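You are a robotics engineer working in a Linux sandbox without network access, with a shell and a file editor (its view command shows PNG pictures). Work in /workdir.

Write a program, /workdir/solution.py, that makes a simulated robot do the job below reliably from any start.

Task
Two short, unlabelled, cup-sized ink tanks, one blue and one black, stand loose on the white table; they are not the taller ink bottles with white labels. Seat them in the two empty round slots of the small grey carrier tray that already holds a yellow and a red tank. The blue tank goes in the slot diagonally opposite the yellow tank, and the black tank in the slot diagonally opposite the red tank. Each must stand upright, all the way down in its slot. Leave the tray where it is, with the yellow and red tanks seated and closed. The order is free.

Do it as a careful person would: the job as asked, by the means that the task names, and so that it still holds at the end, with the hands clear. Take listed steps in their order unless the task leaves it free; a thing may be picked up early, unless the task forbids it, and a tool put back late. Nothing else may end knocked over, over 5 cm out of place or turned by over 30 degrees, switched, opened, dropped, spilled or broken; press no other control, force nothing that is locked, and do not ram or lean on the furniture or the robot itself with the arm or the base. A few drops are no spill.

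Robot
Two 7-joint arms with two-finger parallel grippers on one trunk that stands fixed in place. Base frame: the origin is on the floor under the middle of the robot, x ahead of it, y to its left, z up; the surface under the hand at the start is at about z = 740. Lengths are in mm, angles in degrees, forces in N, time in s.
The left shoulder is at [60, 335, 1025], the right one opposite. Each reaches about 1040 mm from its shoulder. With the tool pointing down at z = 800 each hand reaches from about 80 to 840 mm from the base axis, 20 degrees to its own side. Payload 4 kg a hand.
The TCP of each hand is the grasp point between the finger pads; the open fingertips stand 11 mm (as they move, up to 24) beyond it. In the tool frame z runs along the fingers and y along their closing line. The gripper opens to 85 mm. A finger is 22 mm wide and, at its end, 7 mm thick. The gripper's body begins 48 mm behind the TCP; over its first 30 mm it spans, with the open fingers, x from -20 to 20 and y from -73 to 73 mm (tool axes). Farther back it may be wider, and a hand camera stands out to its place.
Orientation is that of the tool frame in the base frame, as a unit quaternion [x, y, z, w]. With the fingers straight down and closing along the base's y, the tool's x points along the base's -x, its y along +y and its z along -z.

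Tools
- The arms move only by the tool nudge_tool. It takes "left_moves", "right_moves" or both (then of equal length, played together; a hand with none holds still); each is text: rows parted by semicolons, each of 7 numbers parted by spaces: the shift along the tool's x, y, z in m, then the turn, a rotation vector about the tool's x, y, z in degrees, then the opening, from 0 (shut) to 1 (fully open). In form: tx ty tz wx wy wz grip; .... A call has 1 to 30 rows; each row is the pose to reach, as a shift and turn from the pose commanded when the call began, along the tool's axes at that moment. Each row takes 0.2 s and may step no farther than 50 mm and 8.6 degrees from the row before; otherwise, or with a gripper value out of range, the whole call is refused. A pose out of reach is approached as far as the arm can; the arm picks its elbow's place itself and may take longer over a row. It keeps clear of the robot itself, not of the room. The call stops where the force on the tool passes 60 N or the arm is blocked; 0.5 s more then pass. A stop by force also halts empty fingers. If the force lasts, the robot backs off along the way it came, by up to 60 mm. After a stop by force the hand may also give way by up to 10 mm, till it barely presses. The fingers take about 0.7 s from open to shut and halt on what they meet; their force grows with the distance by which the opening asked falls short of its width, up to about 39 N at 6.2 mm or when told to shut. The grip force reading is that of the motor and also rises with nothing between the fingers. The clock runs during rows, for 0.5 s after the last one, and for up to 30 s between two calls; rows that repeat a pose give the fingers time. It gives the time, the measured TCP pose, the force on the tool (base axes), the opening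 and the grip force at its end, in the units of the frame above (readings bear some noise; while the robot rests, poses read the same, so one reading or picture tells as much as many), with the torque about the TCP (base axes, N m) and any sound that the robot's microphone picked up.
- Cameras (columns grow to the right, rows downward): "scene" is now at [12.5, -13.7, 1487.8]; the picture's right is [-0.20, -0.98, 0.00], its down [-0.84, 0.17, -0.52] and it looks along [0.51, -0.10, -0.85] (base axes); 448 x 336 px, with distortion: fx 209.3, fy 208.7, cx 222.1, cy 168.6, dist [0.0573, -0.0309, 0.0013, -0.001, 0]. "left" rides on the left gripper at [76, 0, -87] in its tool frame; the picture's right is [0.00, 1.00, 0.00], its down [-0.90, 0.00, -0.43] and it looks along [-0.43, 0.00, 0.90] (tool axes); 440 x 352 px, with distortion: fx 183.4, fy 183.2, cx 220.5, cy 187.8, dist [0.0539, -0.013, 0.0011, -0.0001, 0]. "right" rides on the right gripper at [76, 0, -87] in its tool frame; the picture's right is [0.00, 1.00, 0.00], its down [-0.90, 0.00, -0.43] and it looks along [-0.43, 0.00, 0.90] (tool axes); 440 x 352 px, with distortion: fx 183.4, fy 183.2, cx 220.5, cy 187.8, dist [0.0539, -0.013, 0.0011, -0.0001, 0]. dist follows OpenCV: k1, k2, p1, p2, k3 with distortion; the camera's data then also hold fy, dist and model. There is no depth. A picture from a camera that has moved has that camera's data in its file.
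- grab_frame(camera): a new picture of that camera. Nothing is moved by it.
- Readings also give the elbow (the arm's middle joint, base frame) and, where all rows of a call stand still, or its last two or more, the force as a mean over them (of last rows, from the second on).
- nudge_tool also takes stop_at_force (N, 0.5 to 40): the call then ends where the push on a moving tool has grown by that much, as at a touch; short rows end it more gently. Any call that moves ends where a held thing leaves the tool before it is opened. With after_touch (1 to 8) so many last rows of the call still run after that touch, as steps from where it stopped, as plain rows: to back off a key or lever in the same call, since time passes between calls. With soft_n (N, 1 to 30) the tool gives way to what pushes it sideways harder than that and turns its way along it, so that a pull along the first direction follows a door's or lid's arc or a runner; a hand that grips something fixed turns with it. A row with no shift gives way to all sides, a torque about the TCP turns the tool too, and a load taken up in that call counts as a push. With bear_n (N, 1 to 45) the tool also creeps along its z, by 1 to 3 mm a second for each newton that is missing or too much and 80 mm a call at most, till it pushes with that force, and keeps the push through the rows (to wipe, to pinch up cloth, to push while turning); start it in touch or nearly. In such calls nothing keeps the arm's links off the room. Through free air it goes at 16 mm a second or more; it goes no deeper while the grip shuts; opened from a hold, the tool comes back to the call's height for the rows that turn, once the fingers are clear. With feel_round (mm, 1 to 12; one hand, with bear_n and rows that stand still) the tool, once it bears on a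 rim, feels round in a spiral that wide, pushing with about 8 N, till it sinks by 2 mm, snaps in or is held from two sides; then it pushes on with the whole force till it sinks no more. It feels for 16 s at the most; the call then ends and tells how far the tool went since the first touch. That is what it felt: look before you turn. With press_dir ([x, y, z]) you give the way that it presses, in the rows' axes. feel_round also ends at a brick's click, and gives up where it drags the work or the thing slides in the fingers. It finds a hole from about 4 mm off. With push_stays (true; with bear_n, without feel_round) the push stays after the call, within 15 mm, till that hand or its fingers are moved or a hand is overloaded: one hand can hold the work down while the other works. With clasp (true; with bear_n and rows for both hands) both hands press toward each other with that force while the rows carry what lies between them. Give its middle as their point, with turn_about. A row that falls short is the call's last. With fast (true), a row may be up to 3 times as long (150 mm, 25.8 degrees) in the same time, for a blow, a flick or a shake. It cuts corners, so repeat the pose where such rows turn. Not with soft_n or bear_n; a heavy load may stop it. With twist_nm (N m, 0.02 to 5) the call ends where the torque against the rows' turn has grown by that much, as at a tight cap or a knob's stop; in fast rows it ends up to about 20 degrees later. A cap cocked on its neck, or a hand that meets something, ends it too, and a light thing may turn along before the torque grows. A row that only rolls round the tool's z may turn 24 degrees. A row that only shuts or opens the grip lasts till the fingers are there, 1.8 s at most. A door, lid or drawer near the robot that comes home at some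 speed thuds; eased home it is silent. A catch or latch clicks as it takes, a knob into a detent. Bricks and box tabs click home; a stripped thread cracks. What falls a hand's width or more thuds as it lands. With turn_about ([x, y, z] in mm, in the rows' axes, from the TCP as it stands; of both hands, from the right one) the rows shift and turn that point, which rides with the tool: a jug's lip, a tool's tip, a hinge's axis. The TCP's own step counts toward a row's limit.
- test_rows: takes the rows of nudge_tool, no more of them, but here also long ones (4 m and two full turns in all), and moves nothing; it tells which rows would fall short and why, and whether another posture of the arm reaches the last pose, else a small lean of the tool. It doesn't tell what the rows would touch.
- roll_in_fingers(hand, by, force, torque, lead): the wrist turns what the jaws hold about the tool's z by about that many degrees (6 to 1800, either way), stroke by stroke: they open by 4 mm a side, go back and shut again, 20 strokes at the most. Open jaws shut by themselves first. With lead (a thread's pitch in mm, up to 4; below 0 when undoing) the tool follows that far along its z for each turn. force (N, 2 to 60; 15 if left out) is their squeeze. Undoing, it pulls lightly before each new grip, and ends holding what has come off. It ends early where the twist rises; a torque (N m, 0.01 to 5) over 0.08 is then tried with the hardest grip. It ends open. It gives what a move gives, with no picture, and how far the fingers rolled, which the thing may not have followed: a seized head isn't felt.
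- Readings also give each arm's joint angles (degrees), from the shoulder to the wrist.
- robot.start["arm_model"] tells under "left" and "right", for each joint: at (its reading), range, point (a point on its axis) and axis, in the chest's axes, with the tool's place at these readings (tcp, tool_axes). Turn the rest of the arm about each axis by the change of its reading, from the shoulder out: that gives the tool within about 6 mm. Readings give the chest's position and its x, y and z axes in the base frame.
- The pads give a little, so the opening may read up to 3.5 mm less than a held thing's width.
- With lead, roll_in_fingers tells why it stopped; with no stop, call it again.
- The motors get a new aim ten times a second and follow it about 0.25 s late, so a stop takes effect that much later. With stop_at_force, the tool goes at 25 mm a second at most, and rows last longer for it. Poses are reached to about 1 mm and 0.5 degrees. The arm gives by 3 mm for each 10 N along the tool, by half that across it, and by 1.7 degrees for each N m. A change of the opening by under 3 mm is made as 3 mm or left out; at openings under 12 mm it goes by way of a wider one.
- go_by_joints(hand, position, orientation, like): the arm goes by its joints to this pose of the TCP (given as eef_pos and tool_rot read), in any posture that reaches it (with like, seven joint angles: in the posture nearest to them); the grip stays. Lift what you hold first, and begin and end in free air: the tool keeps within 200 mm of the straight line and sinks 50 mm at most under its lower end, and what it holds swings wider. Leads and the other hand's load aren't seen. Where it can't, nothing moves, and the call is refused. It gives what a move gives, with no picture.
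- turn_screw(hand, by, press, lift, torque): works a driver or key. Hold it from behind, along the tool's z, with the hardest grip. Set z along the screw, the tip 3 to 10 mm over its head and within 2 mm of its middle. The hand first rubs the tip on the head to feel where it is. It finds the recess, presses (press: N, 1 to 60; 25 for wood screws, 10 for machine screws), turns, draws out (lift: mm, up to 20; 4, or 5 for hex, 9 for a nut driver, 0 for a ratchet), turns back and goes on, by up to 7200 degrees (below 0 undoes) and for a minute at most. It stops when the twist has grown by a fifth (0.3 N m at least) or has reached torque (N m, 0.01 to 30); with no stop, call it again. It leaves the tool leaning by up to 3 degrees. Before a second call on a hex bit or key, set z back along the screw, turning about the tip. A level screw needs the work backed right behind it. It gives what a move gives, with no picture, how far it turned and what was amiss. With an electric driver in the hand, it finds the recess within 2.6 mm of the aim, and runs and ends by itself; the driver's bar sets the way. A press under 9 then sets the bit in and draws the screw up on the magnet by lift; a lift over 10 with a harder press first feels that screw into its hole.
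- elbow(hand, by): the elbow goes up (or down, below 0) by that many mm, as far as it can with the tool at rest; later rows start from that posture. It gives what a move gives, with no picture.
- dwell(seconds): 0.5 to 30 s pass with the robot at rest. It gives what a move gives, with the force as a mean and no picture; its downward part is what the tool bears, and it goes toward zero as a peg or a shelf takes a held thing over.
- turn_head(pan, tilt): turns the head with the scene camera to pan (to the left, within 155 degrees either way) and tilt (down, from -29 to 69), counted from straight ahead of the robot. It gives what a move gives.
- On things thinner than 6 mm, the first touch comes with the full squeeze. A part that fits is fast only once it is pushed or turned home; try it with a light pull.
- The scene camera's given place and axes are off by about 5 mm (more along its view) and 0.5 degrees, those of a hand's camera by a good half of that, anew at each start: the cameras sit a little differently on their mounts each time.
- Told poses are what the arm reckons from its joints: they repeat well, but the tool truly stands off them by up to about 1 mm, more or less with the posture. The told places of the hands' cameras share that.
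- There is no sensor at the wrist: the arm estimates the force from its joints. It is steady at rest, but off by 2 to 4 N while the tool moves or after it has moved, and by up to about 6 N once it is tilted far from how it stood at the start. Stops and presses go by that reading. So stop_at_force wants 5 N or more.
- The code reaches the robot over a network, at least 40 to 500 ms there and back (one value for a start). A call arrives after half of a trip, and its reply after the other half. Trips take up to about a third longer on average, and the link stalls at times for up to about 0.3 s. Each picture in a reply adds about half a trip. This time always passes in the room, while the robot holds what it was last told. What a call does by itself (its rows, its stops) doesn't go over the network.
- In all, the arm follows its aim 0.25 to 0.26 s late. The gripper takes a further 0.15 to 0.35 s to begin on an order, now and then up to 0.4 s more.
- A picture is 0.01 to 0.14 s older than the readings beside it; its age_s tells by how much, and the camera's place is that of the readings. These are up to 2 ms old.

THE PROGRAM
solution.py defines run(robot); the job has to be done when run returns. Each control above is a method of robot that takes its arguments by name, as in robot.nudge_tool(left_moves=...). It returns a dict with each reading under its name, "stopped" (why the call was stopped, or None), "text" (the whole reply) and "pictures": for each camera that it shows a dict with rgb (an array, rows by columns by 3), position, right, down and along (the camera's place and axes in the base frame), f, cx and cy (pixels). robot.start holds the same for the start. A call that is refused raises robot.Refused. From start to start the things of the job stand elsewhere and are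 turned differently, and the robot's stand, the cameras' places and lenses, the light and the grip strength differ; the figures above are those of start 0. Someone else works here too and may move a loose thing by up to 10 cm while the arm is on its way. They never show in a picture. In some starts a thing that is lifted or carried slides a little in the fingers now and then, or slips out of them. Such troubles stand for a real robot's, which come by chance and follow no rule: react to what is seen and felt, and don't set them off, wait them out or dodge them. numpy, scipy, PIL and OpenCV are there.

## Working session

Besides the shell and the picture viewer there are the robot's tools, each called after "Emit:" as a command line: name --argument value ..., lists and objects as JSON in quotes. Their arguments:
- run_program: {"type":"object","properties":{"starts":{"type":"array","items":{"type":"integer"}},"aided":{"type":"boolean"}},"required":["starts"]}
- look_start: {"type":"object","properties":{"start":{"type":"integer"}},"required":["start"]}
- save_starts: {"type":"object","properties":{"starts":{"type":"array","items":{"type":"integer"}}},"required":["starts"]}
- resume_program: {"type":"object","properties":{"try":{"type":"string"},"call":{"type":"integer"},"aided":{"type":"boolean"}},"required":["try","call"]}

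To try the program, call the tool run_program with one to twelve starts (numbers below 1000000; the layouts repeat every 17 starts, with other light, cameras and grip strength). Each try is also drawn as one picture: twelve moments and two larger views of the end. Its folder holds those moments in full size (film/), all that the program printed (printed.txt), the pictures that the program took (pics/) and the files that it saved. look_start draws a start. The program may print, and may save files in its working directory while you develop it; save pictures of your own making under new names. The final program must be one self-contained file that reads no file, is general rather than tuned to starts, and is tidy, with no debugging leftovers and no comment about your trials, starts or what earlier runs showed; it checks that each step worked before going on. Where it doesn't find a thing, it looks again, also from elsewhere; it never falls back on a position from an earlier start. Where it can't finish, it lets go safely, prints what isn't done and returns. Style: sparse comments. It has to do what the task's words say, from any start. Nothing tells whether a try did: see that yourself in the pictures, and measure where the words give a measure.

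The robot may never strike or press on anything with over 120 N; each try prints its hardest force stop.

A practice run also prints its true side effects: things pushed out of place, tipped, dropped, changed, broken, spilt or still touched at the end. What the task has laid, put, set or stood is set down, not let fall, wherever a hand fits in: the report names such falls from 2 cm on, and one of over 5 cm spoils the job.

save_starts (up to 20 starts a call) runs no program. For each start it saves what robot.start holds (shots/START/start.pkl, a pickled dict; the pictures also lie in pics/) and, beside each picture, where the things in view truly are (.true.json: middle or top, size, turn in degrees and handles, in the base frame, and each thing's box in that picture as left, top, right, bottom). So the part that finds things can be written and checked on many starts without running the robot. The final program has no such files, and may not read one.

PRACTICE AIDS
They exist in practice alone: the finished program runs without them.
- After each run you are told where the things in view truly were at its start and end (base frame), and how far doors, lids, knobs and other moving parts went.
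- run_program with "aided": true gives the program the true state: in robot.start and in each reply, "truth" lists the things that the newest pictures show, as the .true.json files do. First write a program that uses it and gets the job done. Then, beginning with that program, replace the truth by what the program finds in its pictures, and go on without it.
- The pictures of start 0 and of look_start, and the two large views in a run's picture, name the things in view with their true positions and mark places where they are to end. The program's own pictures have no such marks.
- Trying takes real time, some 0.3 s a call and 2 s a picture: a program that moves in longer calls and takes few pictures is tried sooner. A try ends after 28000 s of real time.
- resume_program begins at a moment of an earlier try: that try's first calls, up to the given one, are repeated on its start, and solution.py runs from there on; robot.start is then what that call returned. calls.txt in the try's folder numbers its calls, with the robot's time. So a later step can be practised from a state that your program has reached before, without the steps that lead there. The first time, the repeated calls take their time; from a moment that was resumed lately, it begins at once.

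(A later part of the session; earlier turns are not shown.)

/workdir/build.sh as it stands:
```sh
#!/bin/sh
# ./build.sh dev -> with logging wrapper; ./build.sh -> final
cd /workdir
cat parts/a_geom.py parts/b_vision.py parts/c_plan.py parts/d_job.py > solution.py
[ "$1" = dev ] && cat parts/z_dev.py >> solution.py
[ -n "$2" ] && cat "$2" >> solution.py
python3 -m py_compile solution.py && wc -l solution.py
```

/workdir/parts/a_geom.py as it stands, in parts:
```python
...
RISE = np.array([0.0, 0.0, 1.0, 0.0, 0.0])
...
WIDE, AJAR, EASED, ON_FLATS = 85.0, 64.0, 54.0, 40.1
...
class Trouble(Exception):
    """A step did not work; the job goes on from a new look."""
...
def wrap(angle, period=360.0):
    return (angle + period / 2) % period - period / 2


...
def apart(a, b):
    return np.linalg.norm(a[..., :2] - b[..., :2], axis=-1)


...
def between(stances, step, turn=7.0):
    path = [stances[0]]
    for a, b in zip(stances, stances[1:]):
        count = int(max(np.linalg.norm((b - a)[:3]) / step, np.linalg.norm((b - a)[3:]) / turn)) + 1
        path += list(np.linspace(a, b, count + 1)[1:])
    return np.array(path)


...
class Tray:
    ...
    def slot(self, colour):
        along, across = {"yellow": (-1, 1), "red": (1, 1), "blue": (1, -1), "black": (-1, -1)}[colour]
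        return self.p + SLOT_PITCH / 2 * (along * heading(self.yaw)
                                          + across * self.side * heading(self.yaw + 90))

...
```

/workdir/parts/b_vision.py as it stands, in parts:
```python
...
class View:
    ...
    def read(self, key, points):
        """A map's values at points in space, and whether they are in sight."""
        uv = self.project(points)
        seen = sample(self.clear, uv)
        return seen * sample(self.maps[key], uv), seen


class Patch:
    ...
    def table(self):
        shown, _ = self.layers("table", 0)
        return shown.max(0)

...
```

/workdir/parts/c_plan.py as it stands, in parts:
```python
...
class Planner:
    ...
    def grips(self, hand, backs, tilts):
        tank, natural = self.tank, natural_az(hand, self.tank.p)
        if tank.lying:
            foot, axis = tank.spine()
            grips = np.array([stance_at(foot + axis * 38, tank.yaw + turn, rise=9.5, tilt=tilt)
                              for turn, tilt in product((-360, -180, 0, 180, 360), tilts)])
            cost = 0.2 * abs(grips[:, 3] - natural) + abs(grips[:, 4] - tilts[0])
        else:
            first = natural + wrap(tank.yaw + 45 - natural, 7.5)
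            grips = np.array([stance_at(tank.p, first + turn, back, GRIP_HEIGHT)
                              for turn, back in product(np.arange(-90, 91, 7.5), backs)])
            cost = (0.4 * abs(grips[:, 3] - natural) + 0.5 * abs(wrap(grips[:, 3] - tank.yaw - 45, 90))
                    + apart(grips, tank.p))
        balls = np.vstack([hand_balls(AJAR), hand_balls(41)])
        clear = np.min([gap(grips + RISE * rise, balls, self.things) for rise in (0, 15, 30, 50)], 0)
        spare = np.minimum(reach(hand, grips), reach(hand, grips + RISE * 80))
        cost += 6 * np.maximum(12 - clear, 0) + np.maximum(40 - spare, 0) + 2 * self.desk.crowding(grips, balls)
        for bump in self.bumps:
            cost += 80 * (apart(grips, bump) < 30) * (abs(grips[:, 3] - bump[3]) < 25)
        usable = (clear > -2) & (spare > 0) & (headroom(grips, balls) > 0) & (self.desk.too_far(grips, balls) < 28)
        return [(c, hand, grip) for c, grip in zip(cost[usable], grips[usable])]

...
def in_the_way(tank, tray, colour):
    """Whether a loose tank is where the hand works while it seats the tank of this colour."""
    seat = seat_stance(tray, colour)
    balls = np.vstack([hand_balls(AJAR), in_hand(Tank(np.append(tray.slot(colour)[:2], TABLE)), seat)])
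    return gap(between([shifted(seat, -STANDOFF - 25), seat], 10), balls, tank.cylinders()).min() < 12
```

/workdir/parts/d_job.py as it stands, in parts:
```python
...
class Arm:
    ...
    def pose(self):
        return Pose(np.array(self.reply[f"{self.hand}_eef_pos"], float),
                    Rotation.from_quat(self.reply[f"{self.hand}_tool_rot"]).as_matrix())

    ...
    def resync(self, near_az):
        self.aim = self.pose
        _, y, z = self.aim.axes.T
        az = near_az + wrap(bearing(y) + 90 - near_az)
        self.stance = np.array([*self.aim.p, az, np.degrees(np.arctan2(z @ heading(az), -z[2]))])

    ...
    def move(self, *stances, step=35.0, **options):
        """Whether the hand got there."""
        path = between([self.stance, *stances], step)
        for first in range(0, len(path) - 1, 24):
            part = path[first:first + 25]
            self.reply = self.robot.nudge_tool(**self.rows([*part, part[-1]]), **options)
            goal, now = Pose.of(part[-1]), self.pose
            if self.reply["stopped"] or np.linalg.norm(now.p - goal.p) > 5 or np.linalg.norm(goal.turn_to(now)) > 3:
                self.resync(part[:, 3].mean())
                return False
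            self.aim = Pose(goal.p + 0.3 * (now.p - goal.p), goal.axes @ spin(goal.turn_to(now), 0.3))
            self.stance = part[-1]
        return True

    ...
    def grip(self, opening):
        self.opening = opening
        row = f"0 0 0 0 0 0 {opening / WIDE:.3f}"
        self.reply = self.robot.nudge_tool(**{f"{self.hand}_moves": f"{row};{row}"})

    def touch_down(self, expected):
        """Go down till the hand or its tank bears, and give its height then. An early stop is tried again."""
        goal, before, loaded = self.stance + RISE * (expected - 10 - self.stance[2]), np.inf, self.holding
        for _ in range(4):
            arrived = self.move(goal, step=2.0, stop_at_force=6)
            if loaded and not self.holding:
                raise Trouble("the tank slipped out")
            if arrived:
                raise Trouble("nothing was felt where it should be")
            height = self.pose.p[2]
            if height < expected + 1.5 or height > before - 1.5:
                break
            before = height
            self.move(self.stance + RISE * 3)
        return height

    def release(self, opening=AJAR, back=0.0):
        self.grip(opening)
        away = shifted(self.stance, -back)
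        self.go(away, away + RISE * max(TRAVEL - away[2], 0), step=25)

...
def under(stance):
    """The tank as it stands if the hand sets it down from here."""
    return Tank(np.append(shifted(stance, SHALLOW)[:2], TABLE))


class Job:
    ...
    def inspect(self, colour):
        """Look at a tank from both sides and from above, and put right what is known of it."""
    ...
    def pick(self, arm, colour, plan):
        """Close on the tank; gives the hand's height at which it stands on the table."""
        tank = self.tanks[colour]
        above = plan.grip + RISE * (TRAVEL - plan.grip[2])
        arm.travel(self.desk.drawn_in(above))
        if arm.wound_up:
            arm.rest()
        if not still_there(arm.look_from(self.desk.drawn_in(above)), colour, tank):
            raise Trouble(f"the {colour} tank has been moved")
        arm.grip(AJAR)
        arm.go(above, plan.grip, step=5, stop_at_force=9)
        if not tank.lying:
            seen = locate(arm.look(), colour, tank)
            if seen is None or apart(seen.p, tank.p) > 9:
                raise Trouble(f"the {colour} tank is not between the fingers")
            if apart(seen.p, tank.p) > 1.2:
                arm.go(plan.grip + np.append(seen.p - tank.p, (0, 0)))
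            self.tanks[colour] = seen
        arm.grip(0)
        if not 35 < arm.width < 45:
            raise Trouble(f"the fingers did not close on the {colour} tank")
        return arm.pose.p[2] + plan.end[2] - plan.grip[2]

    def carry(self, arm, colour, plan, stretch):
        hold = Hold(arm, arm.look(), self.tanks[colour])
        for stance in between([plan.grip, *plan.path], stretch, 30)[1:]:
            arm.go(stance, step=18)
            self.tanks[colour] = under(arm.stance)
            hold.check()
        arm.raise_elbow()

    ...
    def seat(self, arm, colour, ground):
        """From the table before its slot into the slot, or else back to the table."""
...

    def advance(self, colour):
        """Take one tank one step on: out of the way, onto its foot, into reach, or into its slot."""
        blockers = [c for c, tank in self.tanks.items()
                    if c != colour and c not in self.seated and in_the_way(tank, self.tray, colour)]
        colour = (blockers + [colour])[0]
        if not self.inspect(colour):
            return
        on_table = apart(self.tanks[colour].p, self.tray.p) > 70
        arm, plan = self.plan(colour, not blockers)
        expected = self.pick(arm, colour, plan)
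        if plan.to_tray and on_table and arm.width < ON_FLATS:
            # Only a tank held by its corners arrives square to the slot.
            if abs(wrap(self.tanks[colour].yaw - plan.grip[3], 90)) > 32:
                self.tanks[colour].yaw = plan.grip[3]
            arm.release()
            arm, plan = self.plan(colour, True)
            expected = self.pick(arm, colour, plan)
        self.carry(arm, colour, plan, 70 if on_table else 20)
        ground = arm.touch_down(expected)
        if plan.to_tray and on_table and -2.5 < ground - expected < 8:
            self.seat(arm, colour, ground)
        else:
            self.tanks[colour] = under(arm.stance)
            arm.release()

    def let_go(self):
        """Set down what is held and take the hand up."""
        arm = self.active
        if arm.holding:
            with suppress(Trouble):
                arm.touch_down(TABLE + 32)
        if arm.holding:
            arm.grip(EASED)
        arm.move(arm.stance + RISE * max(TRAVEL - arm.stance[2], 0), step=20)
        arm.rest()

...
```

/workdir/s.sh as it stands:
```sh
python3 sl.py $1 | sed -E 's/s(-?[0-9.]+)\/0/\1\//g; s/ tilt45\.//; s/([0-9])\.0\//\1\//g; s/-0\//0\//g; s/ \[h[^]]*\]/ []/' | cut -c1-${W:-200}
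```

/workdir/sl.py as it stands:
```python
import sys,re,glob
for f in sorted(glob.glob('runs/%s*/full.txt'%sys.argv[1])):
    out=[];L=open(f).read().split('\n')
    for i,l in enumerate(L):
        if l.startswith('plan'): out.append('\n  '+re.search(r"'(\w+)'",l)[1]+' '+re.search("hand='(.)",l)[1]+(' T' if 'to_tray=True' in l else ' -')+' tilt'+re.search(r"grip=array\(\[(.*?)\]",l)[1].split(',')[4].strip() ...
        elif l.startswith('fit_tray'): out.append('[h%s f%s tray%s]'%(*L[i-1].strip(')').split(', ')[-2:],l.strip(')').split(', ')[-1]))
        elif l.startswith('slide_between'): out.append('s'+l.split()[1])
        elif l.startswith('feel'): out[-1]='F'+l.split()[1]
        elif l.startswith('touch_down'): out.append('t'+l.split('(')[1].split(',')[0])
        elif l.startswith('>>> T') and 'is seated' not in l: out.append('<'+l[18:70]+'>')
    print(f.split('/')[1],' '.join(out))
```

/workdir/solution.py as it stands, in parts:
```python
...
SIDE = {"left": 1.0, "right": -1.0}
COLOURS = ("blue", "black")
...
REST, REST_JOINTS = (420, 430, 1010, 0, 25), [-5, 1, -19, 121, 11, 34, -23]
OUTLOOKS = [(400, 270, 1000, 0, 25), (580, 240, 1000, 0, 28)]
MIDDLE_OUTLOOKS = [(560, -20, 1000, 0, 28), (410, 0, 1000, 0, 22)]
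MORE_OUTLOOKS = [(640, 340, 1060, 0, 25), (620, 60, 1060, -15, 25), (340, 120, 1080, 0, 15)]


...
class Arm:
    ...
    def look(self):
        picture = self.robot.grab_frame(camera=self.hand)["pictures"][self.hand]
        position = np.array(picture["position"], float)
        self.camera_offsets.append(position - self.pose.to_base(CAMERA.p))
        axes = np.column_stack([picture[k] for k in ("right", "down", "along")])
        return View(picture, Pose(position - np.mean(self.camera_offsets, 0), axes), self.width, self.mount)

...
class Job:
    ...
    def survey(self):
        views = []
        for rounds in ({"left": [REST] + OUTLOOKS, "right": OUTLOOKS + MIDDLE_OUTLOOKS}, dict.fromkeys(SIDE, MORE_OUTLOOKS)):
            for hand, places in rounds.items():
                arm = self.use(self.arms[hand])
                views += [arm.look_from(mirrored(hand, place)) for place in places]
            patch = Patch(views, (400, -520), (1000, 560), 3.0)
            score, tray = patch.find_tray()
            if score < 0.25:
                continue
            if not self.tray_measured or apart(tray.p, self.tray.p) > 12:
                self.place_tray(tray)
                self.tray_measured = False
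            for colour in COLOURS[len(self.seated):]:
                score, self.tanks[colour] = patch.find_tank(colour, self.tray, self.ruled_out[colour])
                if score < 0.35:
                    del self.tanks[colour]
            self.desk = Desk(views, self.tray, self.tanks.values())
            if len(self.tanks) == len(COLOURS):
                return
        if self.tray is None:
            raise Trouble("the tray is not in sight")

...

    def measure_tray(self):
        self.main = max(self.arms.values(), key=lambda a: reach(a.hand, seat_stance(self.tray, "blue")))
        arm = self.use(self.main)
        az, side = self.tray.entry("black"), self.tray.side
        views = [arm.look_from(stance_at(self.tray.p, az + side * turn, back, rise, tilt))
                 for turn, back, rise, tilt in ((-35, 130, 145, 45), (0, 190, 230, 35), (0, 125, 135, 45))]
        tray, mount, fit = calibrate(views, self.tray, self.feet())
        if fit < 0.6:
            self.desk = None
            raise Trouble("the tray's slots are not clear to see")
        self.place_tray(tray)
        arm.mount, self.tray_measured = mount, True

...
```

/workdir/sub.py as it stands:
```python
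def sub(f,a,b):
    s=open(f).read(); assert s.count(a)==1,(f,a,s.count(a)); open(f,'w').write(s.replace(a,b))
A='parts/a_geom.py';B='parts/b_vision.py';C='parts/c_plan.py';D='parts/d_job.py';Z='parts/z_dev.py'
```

```bash
cd /workdir; cat > p1.py <<'E'
from sub import *
sub(C,'''            cost = (0.4 * abs(grips[:, 3] - natural) + 0.5 * abs(wrap(grips[:, 3] - tank.yaw - 45, 90))
                    + apart(grips, tank.p))''','''            off_corners = abs(wrap(grips[:, 3] - tank.yaw - 45, 90))
            cost = (0.4 * abs(grips[:, 3] - natural) + 0.5 * off_corners + np.maximum(off_corners - 15, 0)
                    + apart(grips, tank.p))''')
s=open(D).read()
a=s.index('    def advance(self'); b=s.index('    def let_go(self')
s=s[:a]+'''    def take(self, colour, to_tray):
        """Only a tank held by its corners arrives square to its slot, so one felt by its flats is taken anew."""
        arm, plan = self.plan(colour, to_tray)
        self.pick(arm, colour, plan)
        if plan.to_tray and arm.width < ON_FLATS:
            if abs(wrap(self.tanks[colour].yaw - plan.grip[3], 90)) > 32:
                self.tanks[colour].yaw = plan.grip[3]
            arm.release()
            arm, plan = self.plan(colour, to_tray)
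            self.pick(arm, colour, plan)
        return arm, plan

    def advance(self, colour):
        """Take one tank one step on: out of the way, onto its foot, into reach, or into its slot."""
        blockers = [c for c, tank in self.tanks.items() if c != colour and in_the_way(tank, self.tray, colour)
                    and c not in self.seated]
        colour = (blockers + [colour])[0]
        if not self.inspect(colour):
            return
        on_table = apart(self.tanks[colour].p, self.tray.p) > 70
        arm, plan = self.take(colour, on_table and not blockers)
        expected = arm.pose.p[2] + plan.end[2] - plan.grip[2]
        self.carry(arm, colour, plan, 70 if on_table else 20)
        ground = arm.touch_down(expected)
        square = arm.width > ON_FLATS or apart(plan.grip, plan.end) < 40
        if plan.to_tray and square and -2.5 < ground - expected < 8:
            self.seat(arm, colour, ground)
        else:
            self.tanks[colour] = under(arm.stance)
            arm.release()

'''+s[b:]
open(D,'w').write(s)
sub(D,'''        """Close on the tank; gives the hand's height at which it stands on the table."""
''','')
sub(D,'''
        return arm.pose.p[2] + plan.end[2] - plan.grip[2]
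''','\n')
sub(D,'''        path = between([self.stance, *stances], step)
        for first''','''        path, loaded = between([self.stance, *stances], step), self.holding
        for first''')
sub(D,'''                self.resync(part[:, 3].mean())
                return False''','''                self.resync(part[:, 3].mean())
                if loaded and not self.holding:
                    raise Trouble("the tank slipped out")
                return False''')
sub(D,'''        goal, before, loaded = self.stance + RISE * (expected - 10 - self.stance[2]), np.inf, self.holding
        for _ in range(4):
            arrived = self.move(goal, step=2.0, stop_at_force=6)
            if loaded and not self.holding:
                raise Trouble("the tank slipped out")
            if arrived:
''','''        goal, before = self.stance + RISE * (expected - 10 - self.stance[2]), np.inf
        for _ in range(4):
            if self.move(goal, step=2.0, stop_at_force=6):
''')
E
python3 p1.py; grep -n "def plans" -A45 parts/c_plan.py | tail -18; grep -n "black r - \|blue r T" -c /dev/null; ./s.sh 025_start56 | cut -c1-60
```

```text
237-        else:
238-            yield from self.transfers([g for hand in hands for g in self.grips(hand, (), (-25, -32, -18))
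239-                                       if abs(wrap(g[2][3] - self.tank.yaw)) < 90], standing)
240-            yield from self.transfers([g for hand in hands for g in self.grips(hand, (), (20, 40, 0, -20, -40))],
241-                                      lying_handier)
242-
243-
244-def seat_stance(tray, colour):
245-    return stance_at(np.append(tray.slot(colour)[:2], TABLE), tray.entry(colour), SHALLOW, GRIP_HEIGHT)
246-
247-
248-def in_the_way(tank, tray, colour):
249-    """Whether a loose tank is where the hand works while it seats the tank of this colour."""
250-    seat = seat_stance(tray, colour)
251-    balls = np.vstack([hand_balls(AJAR), in_hand(Tank(np.append(tray.slot(colour)[:2], TABLE)), seat)])
252-    return gap(between([shifted(seat, -STANDOFF - 25), seat], 10), balls, tank.cylinders()).min() < 12
253-
254-
0
025_start56 
  black r - t793.0 
  blue r T t801.1 
  blue r T 
  blue r T t792.5 [] t795.4 F-0.4 F-0.4 
  black r T <the tank slipped> t821.5 
  black r T t791.7 [] t794.8 F-0.6 F-0.3 F-0.5 F-0.3 F-0.3 F
  black r - <the tank slipped> t789.6 
  blue r T t788.7 
  blue r T 
  blue r T t792.3 [] t795.6 F-0.3 F-0.2 
  black r T 
  black r T t792.2 [] t795.0 F-0.5 F-0.3 F-0.5 F-0.4
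```

```bash
cd /workdir; cat > p1.py <<'E'
from sub import *
sub(D,"        if plan.to_tray and arm.width < ON_FLATS:","        if plan.to_tray and self.on_table(colour) and arm.width < ON_FLATS:")
sub(D,'''        on_table = apart(self.tanks[colour].p, self.tray.p) > 70
        arm, plan = self.take(colour, on_table and not blockers)
        expected = arm.pose.p[2] + plan.end[2] - plan.grip[2]
''','''        arm, plan = self.take(colour, not blockers)
        expected, on_table = arm.pose.p[2] + plan.end[2] - plan.grip[2], self.on_table(colour)
''')
sub(D,"if plan.to_tray and square and -2.5","if plan.to_tray and on_table and square and -2.5")
sub(D,'''    def measure_tray(self):''','''    def on_table(self, colour):
        return apart(self.tanks[colour].p, self.tray.p) > 70

    def measure_tray(self):''')
sub(D,'''        blockers = [c for c, tank in self.tanks.items() if c != colour and in_the_way(tank, self.tray, colour)
                    and c not in self.seated]''','''        blockers = [c for c, tank in self.tanks.items()
                    if c != colour and c not in self.seated and in_the_way(tank, self.tray, colour)]''')
sub(D,'''        for rounds in ({"left": [REST] + OUTLOOKS, "right": OUTLOOKS + MIDDLE_OUTLOOKS}, dict.fromkeys(SIDE, MORE_OUTLOOKS)):
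            for hand, places in rounds.items():''','''        for outlooks in (OUTLOOKS, MORE_OUTLOOKS):
            for hand, places in outlooks.items():''')
sub(D,'''OUTLOOKS = [(400, 270, 1000, 0, 25), (580, 240, 1000, 0, 28)]
MIDDLE_OUTLOOKS = [(560, -20, 1000, 0, 28), (410, 0, 1000, 0, 22)]
MORE_OUTLOOKS = [(640, 340, 1060, 0, 25), (620, 60, 1060, -15, 25), (340, 120, 1080, 0, 15)]
''','''OUTLOOKS = {"left": [REST, (400, 270, 1000, 0, 25), (580, 240, 1000, 0, 28)],
            "right": [(400, 270, 1000, 0, 25), (580, 240, 1000, 0, 28), (560, -20, 1000, 0, 28), (410, 0, 1000, 0, 22)]}
MORE_OUTLOOKS = dict.fromkeys(SIDE, [(640, 340, 1060, 0, 25), (620, 60, 1060, -15, 25), (340, 120, 1080, 0, 15)])
''')
E
python3 p1.py; ./build.sh; python3 -m pyflakes solution.py 2>&1 | head; awk 'length>120{print FILENAME": "FNR": "length}' solution.py; python3 - <<'E'
import re,ast
s=open('/workdir/solution.py').read()
t=ast.parse(s)
names=set()
for n in ast.walk(t):
    if isinstance(n,(ast.FunctionDef,ast.ClassDef)): names.add(n.name)
    if isinstance(n,ast.Name) and isinstance(n.ctx,ast.Store): names.add(n.id)
    if isinstance(n,ast.Attribute) and isinstance(n.ctx,ast.Store): names.add(n.attr)
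print([n for n in names if len(re.findall(r'\b%s\b'%n,s))<2])
E
sed -n '/^class Job/,$p' solution.py
```

```text
1225 solution.py
python3.13: No module named pyflakes
['run']
class Job:
    def __init__(self, robot):
        self.arms = {hand: Arm(robot, hand) for hand in SIDE}
        self.main = self.active = self.arms["right"]
        self.tray = self.desk = None
        self.tray_measured, self.checked = False, True
        self.tanks, self.seated, self.bumps = {}, [], []
        self.ruled_out, self.leeway = {c: [] for c in COLOURS}, dict.fromkeys(COLOURS, 1.0)

    def use(self, arm):
        """Make room for this arm."""
        if arm is not self.active:
            self.active.rest()
            self.active = arm
        return arm

    def place_tray(self, tray):
        self.tray = tray
        self.tanks.update({colour: Tank(tray.slot(colour)) for colour in self.seated})

    def survey(self):
        views = []
        for outlooks in (OUTLOOKS, MORE_OUTLOOKS):
            for hand, places in outlooks.items():
                arm = self.use(self.arms[hand])
                views += [arm.look_from(mirrored(hand, place)) for place in places]
            patch = Patch(views, (400, -520), (1000, 560), 3.0)
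            score, tray = patch.find_tray()
            if score < 0.25:
                continue
            if not self.tray_measured or apart(tray.p, self.tray.p) > 12:
                self.place_tray(tray)
                self.tray_measured = False
            for colour in COLOURS[len(self.seated):]:
                score, self.tanks[colour] = patch.find_tank(colour, self.tray, self.ruled_out[colour])
                if score < 0.35:
                    del self.tanks[colour]
            self.desk = Desk(views, self.tray, self.tanks.values())
            if len(self.tanks) == len(COLOURS):
                return
        if self.tray is None:
            raise Trouble("the tray is not in sight")

    def feet(self):
        return [tank.spine()[0] for tank in self.tanks.values()]

    def on_table(self, colour):
        return apart(self.tanks[colour].p, self.tray.p) > 70

    def measure_tray(self):
        self.main = max(self.arms.values(), key=lambda a: reach(a.hand, seat_stance(self.tray, "blue")))
        arm = self.use(self.main)
        az, side = self.tray.entry("black"), self.tray.side
        views = [arm.look_from(stance_at(self.tray.p, az + side * turn, back, rise, tilt))
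                 for turn, back, rise, tilt in ((-35, 130, 145, 45), (0, 190, 230, 35), (0, 125, 135, 45))]
        tray, mount, fit = calibrate(views, self.tray, self.feet())
        if fit < 0.6:
            self.desk = None
            raise Trouble("the tray's slots are not clear to see")
        self.place_tray(tray)
        arm.mount, self.tray_measured = mount, True

    def inspect(self, colour):
        """Look at a tank from both sides and from above, and put right what is known of it."""
        p = np.append(self.tanks[colour].p[:2], TABLE)

        def hover(arm):
            return stance_at(p, natural_az(arm.hand, p), SHALLOW, TRAVEL - TABLE)

        arm = self.use(max(self.arms.values(), key=lambda a: min(reach(a.hand, hover(a)), 50) + 30 * (a is self.main)))
        stances = [shifted(hover(arm), -45, aside) + RISE * 20 for aside in (70, -70)] + [hover(arm)]
        views = [arm.look_from(self.desk.drawn_in(stance)) for stance in stances]
        score, tank = Patch(views, p - 150, p + 150, 2.0).find_tank(colour, self.tray)
        if score < 0.42:
            self.ruled_out[colour] = self.ruled_out[colour][-1:] + [p]
            self.desk = None
            raise Trouble(f"the {colour} tank is not where it was")
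        self.tanks[colour] = tank
        if apart(tank.p, p) > 25:
            return False
        if not tank.lying:
            self.tanks[colour] = locate(views[-1], colour, tank) or tank
        return True

    def plan(self, colour, to_tray):
        planner = Planner(self.desk, self.tray, self.tanks, colour, self.main.hand, self.bumps)
        for plan in planner.plans(to_tray):
            arm = self.use(self.arms[plan.hand])
            if arm.can_reach([plan.grip + RISE * 80, plan.grip, *plan.path, plan.end]):
                return arm, plan
        self.desk = None
        if self.tanks[colour].lying:
            self.shove(planner.strokes())
        raise Trouble(f"no grip fits the {colour} tank")

    def shove(self, strokes):
        for hand, start, end in strokes:
            arm, above = self.use(self.arms[hand]), start + RISE * (TRAVEL - start[2])
            if arm.can_reach([above, start, end]):
                arm.grip(0)
                arm.travel(above)
                arm.go(start, end, (start + end) / 2, step=5, stop_at_force=8)
                return

    def pick(self, arm, colour, plan):
        tank = self.tanks[colour]
        above = plan.grip + RISE * (TRAVEL - plan.grip[2])
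        arm.travel(self.desk.drawn_in(above))
        if arm.wound_up:
            arm.rest()
        if not still_there(arm.look_from(self.desk.drawn_in(above)), colour, tank):
            raise Trouble(f"the {colour} tank has been moved")
        arm.grip(AJAR)
        arm.go(above, plan.grip, step=5, stop_at_force=9)
        if not tank.lying:
            seen = locate(arm.look(), colour, tank)
            if seen is None or apart(seen.p, tank.p) > 9:
                raise Trouble(f"the {colour} tank is not between the fingers")
            if apart(seen.p, tank.p) > 1.2:
                arm.go(plan.grip + np.append(seen.p - tank.p, (0, 0)))
            self.tanks[colour] = seen
        arm.grip(0)
        if not 35 < arm.width < 45:
            raise Trouble(f"the fingers did not close on the {colour} tank")

    def carry(self, arm, colour, plan, stretch):
        hold = Hold(arm, arm.look(), self.tanks[colour])
        for stance in between([plan.grip, *plan.path], stretch, 30)[1:]:
            arm.go(stance, step=18)
            self.tanks[colour] = under(arm.stance)
            hold.check()
        arm.raise_elbow()

    def line_up(self, view, colour, stance):
        """The held tank stands before its slot and the view shows both. Gives the shift that brings them together."""
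        tank, fit = fit_tank(view, colour, under(stance), 2.0)
        self.tanks[colour] = tank
        self.tray, tray_fit = fit_tray(view, self.tray, self.feet())
        if fit < 0.2 or abs((tank.p - view.tool.p) @ heading(stance[3]) - SHALLOW) > 3:
            raise Trouble(f"the {colour} tank has shifted in the fingers")
        if tray_fit < 0.5:
            self.tray_measured = False
            raise Trouble("the tray is not where it was")
        return self.tray.slot(colour) - tank.p

    def approach(self, arm, over, hold):
        for short in (64, 50, 34, 17, 0):
            arm.lift_to(over[2] + max(hold.slide, 0) + SLOT_RIM + 10)
            arm.go_level(shifted(over, -short))
            hold.check()

    def lower(self, arm, colour, over, slide):
        """The slot's floor is felt as lying lower than its rim. The rim's height is known from the
        table, or felt anew if the tank has slid."""
        height, rim = over[2] + SLOT_FLOOR + slide, over[2] + SLOT_RIM + 0.3
        for offset in RIM_TRIES:
            arm.lift_to(height + 9)
            arm.go_level(shifted(over, *offset))
            height = arm.touch_down(rim - SLOT_RIM + SLOT_FLOOR)
            if height < rim - 1.7:
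                return
            rim = max(rim, height)
        self.tray_measured = False
        raise Trouble(f"the {colour} tank did not go down in its slot")

    def seat(self, arm, colour, ground):
        """From the table before its slot into the slot, or else back to the table."""
        before, view = arm.stance, arm.look()
        over = np.array([*(view.tool.p + self.line_up(view, colour, before))[:2], ground, *before[3:]])
        hold = Hold(arm, view, self.tanks[colour])
        try:
            self.approach(arm, over, hold)
            self.lower(arm, colour, over, max(hold.slide, 0))
        except Trouble:
            if arm.holding and apart(arm.stance, over) < 58:
                arm.lift_to(arm.stance[2] + 10)
                arm.go_level(before)
                self.tray_measured = False
            self.tanks[colour] = under(arm.stance)
            raise
        self.seated, self.checked = self.seated + [colour], False
        self.place_tray(self.tray)
        arm.release(EASED, 22)

    def feel(self, arm, colour, back, top):
        """By how much the surface under the shut fingers, back from a slot, is higher than top."""
        touch = stance_at(np.append(self.tray.slot(colour)[:2], TABLE), self.tray.entry(colour),
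                          back + TIP_AHEAD, top + TIP_BELOW)
        arm.go_level(touch)
        arm.go(touch + RISE * 12)
        with suppress(Trouble):
            arm.touch_down(touch[2] + 1)
        height = arm.pose.p[2]
        arm.lift_to(TRAVEL)
        return height - touch[2]

    def is_down(self, arm, colour):
        """A tank that is caught on the rim stands higher: feel its cap against the table."""
        table = self.feel(arm, colour, STANDOFF, 0)
        return -2.5 < self.feel(arm, colour, 0, SLOT_FLOOR + TANK_HEIGHT) - table < self.leeway[colour]

    def check_seats(self):
        """The arm's own error is nearly as large as that step, so a later check allows more."""
        arm = self.use(self.main)
        arm.grip(0)
        arm.travel(shifted(seat_stance(self.tray, "black"), -STANDOFF) + RISE * (TRAVEL - TABLE - GRIP_HEIGHT))
        for index, colour in enumerate(self.seated):
            down = any(self.is_down(arm, colour) for _ in range(3))
            self.leeway[colour] = 1.6
            if not down:
                self.seated, self.checked = self.seated[:index], True
                raise Trouble(f"the {colour} tank may not stand all the way down")
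        self.checked = True

    def take(self, colour, to_tray):
        """Only a tank held by its corners arrives square to its slot, so one felt by its flats is taken anew."""
        arm, plan = self.plan(colour, to_tray)
        self.pick(arm, colour, plan)
        if plan.to_tray and self.on_table(colour) and arm.width < ON_FLATS:
            if abs(wrap(self.tanks[colour].yaw - plan.grip[3], 90)) > 32:
                self.tanks[colour].yaw = plan.grip[3]
            arm.release()
            arm, plan = self.plan(colour, to_tray)
            self.pick(arm, colour, plan)
        return arm, plan

    def advance(self, colour):
        """Take one tank one step on: out of the way, onto its foot, into reach, or into its slot."""
        blockers = [c for c, tank in self.tanks.items()
                    if c != colour and c not in self.seated and in_the_way(tank, self.tray, colour)]
        colour = (blockers + [colour])[0]
        if not self.inspect(colour):
            return
        arm, plan = self.take(colour, not blockers)
        expected, on_table = arm.pose.p[2] + plan.end[2] - plan.grip[2], self.on_table(colour)
        self.carry(arm, colour, plan, 70 if on_table else 20)
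        ground = arm.touch_down(expected)
        square = arm.width > ON_FLATS or apart(plan.grip, plan.end) < 40
        if plan.to_tray and on_table and square and -2.5 < ground - expected < 8:
            self.seat(arm, colour, ground)
        else:
            self.tanks[colour] = under(arm.stance)
            arm.release()

    def let_go(self):
        """Set down what is held and take the hand up."""
        arm = self.active
        if arm.holding:
            with suppress(Trouble):
                arm.touch_down(TABLE + 32)
        if arm.holding:
            arm.grip(EASED)
        arm.move(arm.stance + RISE * max(TRAVEL - arm.stance[2], 0), step=20)
        arm.rest()

    def step(self):
        colour = COLOURS[len(self.seated)] if self.checked else self.seated[-1]
        if self.desk is None or colour not in self.tanks:
            self.survey()
        if colour not in self.tanks:
            raise Trouble(f"the {colour} tank is not in sight")
        if not self.tray_measured:
            self.measure_tray()
        if self.checked:
            self.advance(colour)
        else:
            self.check_seats()

    def work(self):
        failures, misses = (Trouble, ValueError, self.main.robot.Refused), 0
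        for arm in self.arms.values():
            with suppress(*failures):
                arm.rest()
        for _ in range(60):
            if misses > 20 or self.checked and len(self.seated) == len(COLOURS):
                break
            try:
                self.step()
            except failures as trouble:
                print(f"Trying again: {trouble}")
                misses += 1
                if isinstance(trouble, Blocked):
                    self.desk = None
                    self.bumps.append(self.active.stance)
                with suppress(*failures):
                    self.let_go()
        with suppress(*failures):
            self.let_go()


def run(robot):
    job = Job(robot)
    job.work()
    for colour in COLOURS:
        if colour not in job.seated:
            print(f"Not done: the {colour} tank is not seated.")
        elif not job.checked:
            print(f"Not done: the {colour} tank is in its slot, but its height could not be checked.")
        else:
            print(f"The {colour} tank is seated.")
```

```bash
cd /workdir; cat > p1.py <<'E'
from sub import *
sub(D,'''        if self.tray is None:
            raise Trouble("the tray is not in sight")''','''        if self.desk is None:
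            raise Trouble("the tray is not in sight")''')
sub(D,'''        """The arm's own error is nearly as large as that step, so a later check allows more."""''','''        """A tank that is checked a second time is allowed more of the arm's own error."""''')
sub(D,'''        for _ in range(60):
            if misses > 20 or self.checked and len(self.seated) == len(COLOURS):''','''        for _ in range(80):
            if misses > 30 or (self.checked and len(self.seated) == len(COLOURS)):''')
sub(D,'''        """Look at a tank from both sides and from above, and put right what is known of it."""''','''        """Look at a tank from both sides and from above; False if it is far off and needs another look."""''')
E
python3 p1.py; ./build.sh; awk 'length>120{print FNR": "length}' solution.py; grep -n '#' solution.py; cp solution.py final_v1.py
```

```text
1225 solution.py
17:# Tanks and slots are rounded squares in section. Heights count from the foot.
23:# A stance is (x, y, z, az, tilt): the fingers lean from the vertical toward az by tilt, close
24:# level, and have the camera on the side of az. az is not wrapped, so it tells the wrist's twist.
29:TIP_AHEAD, TIP_BELOW = 9.8, 25.3  # the lowest edge of the shut fingers, from the TCP at TILT
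167:# ---------------------------------------------------------------- seeing
491:# ---------------------------------------------------------------- planning
745:# ---------------------------------------------------------------- moving
747:# Stances with y and az counted outward.
915:# ---------------------------------------------------------------- the job
917:# Offsets from the slot's middle (ahead, left) to feel at; the second is surely on the rim.
```

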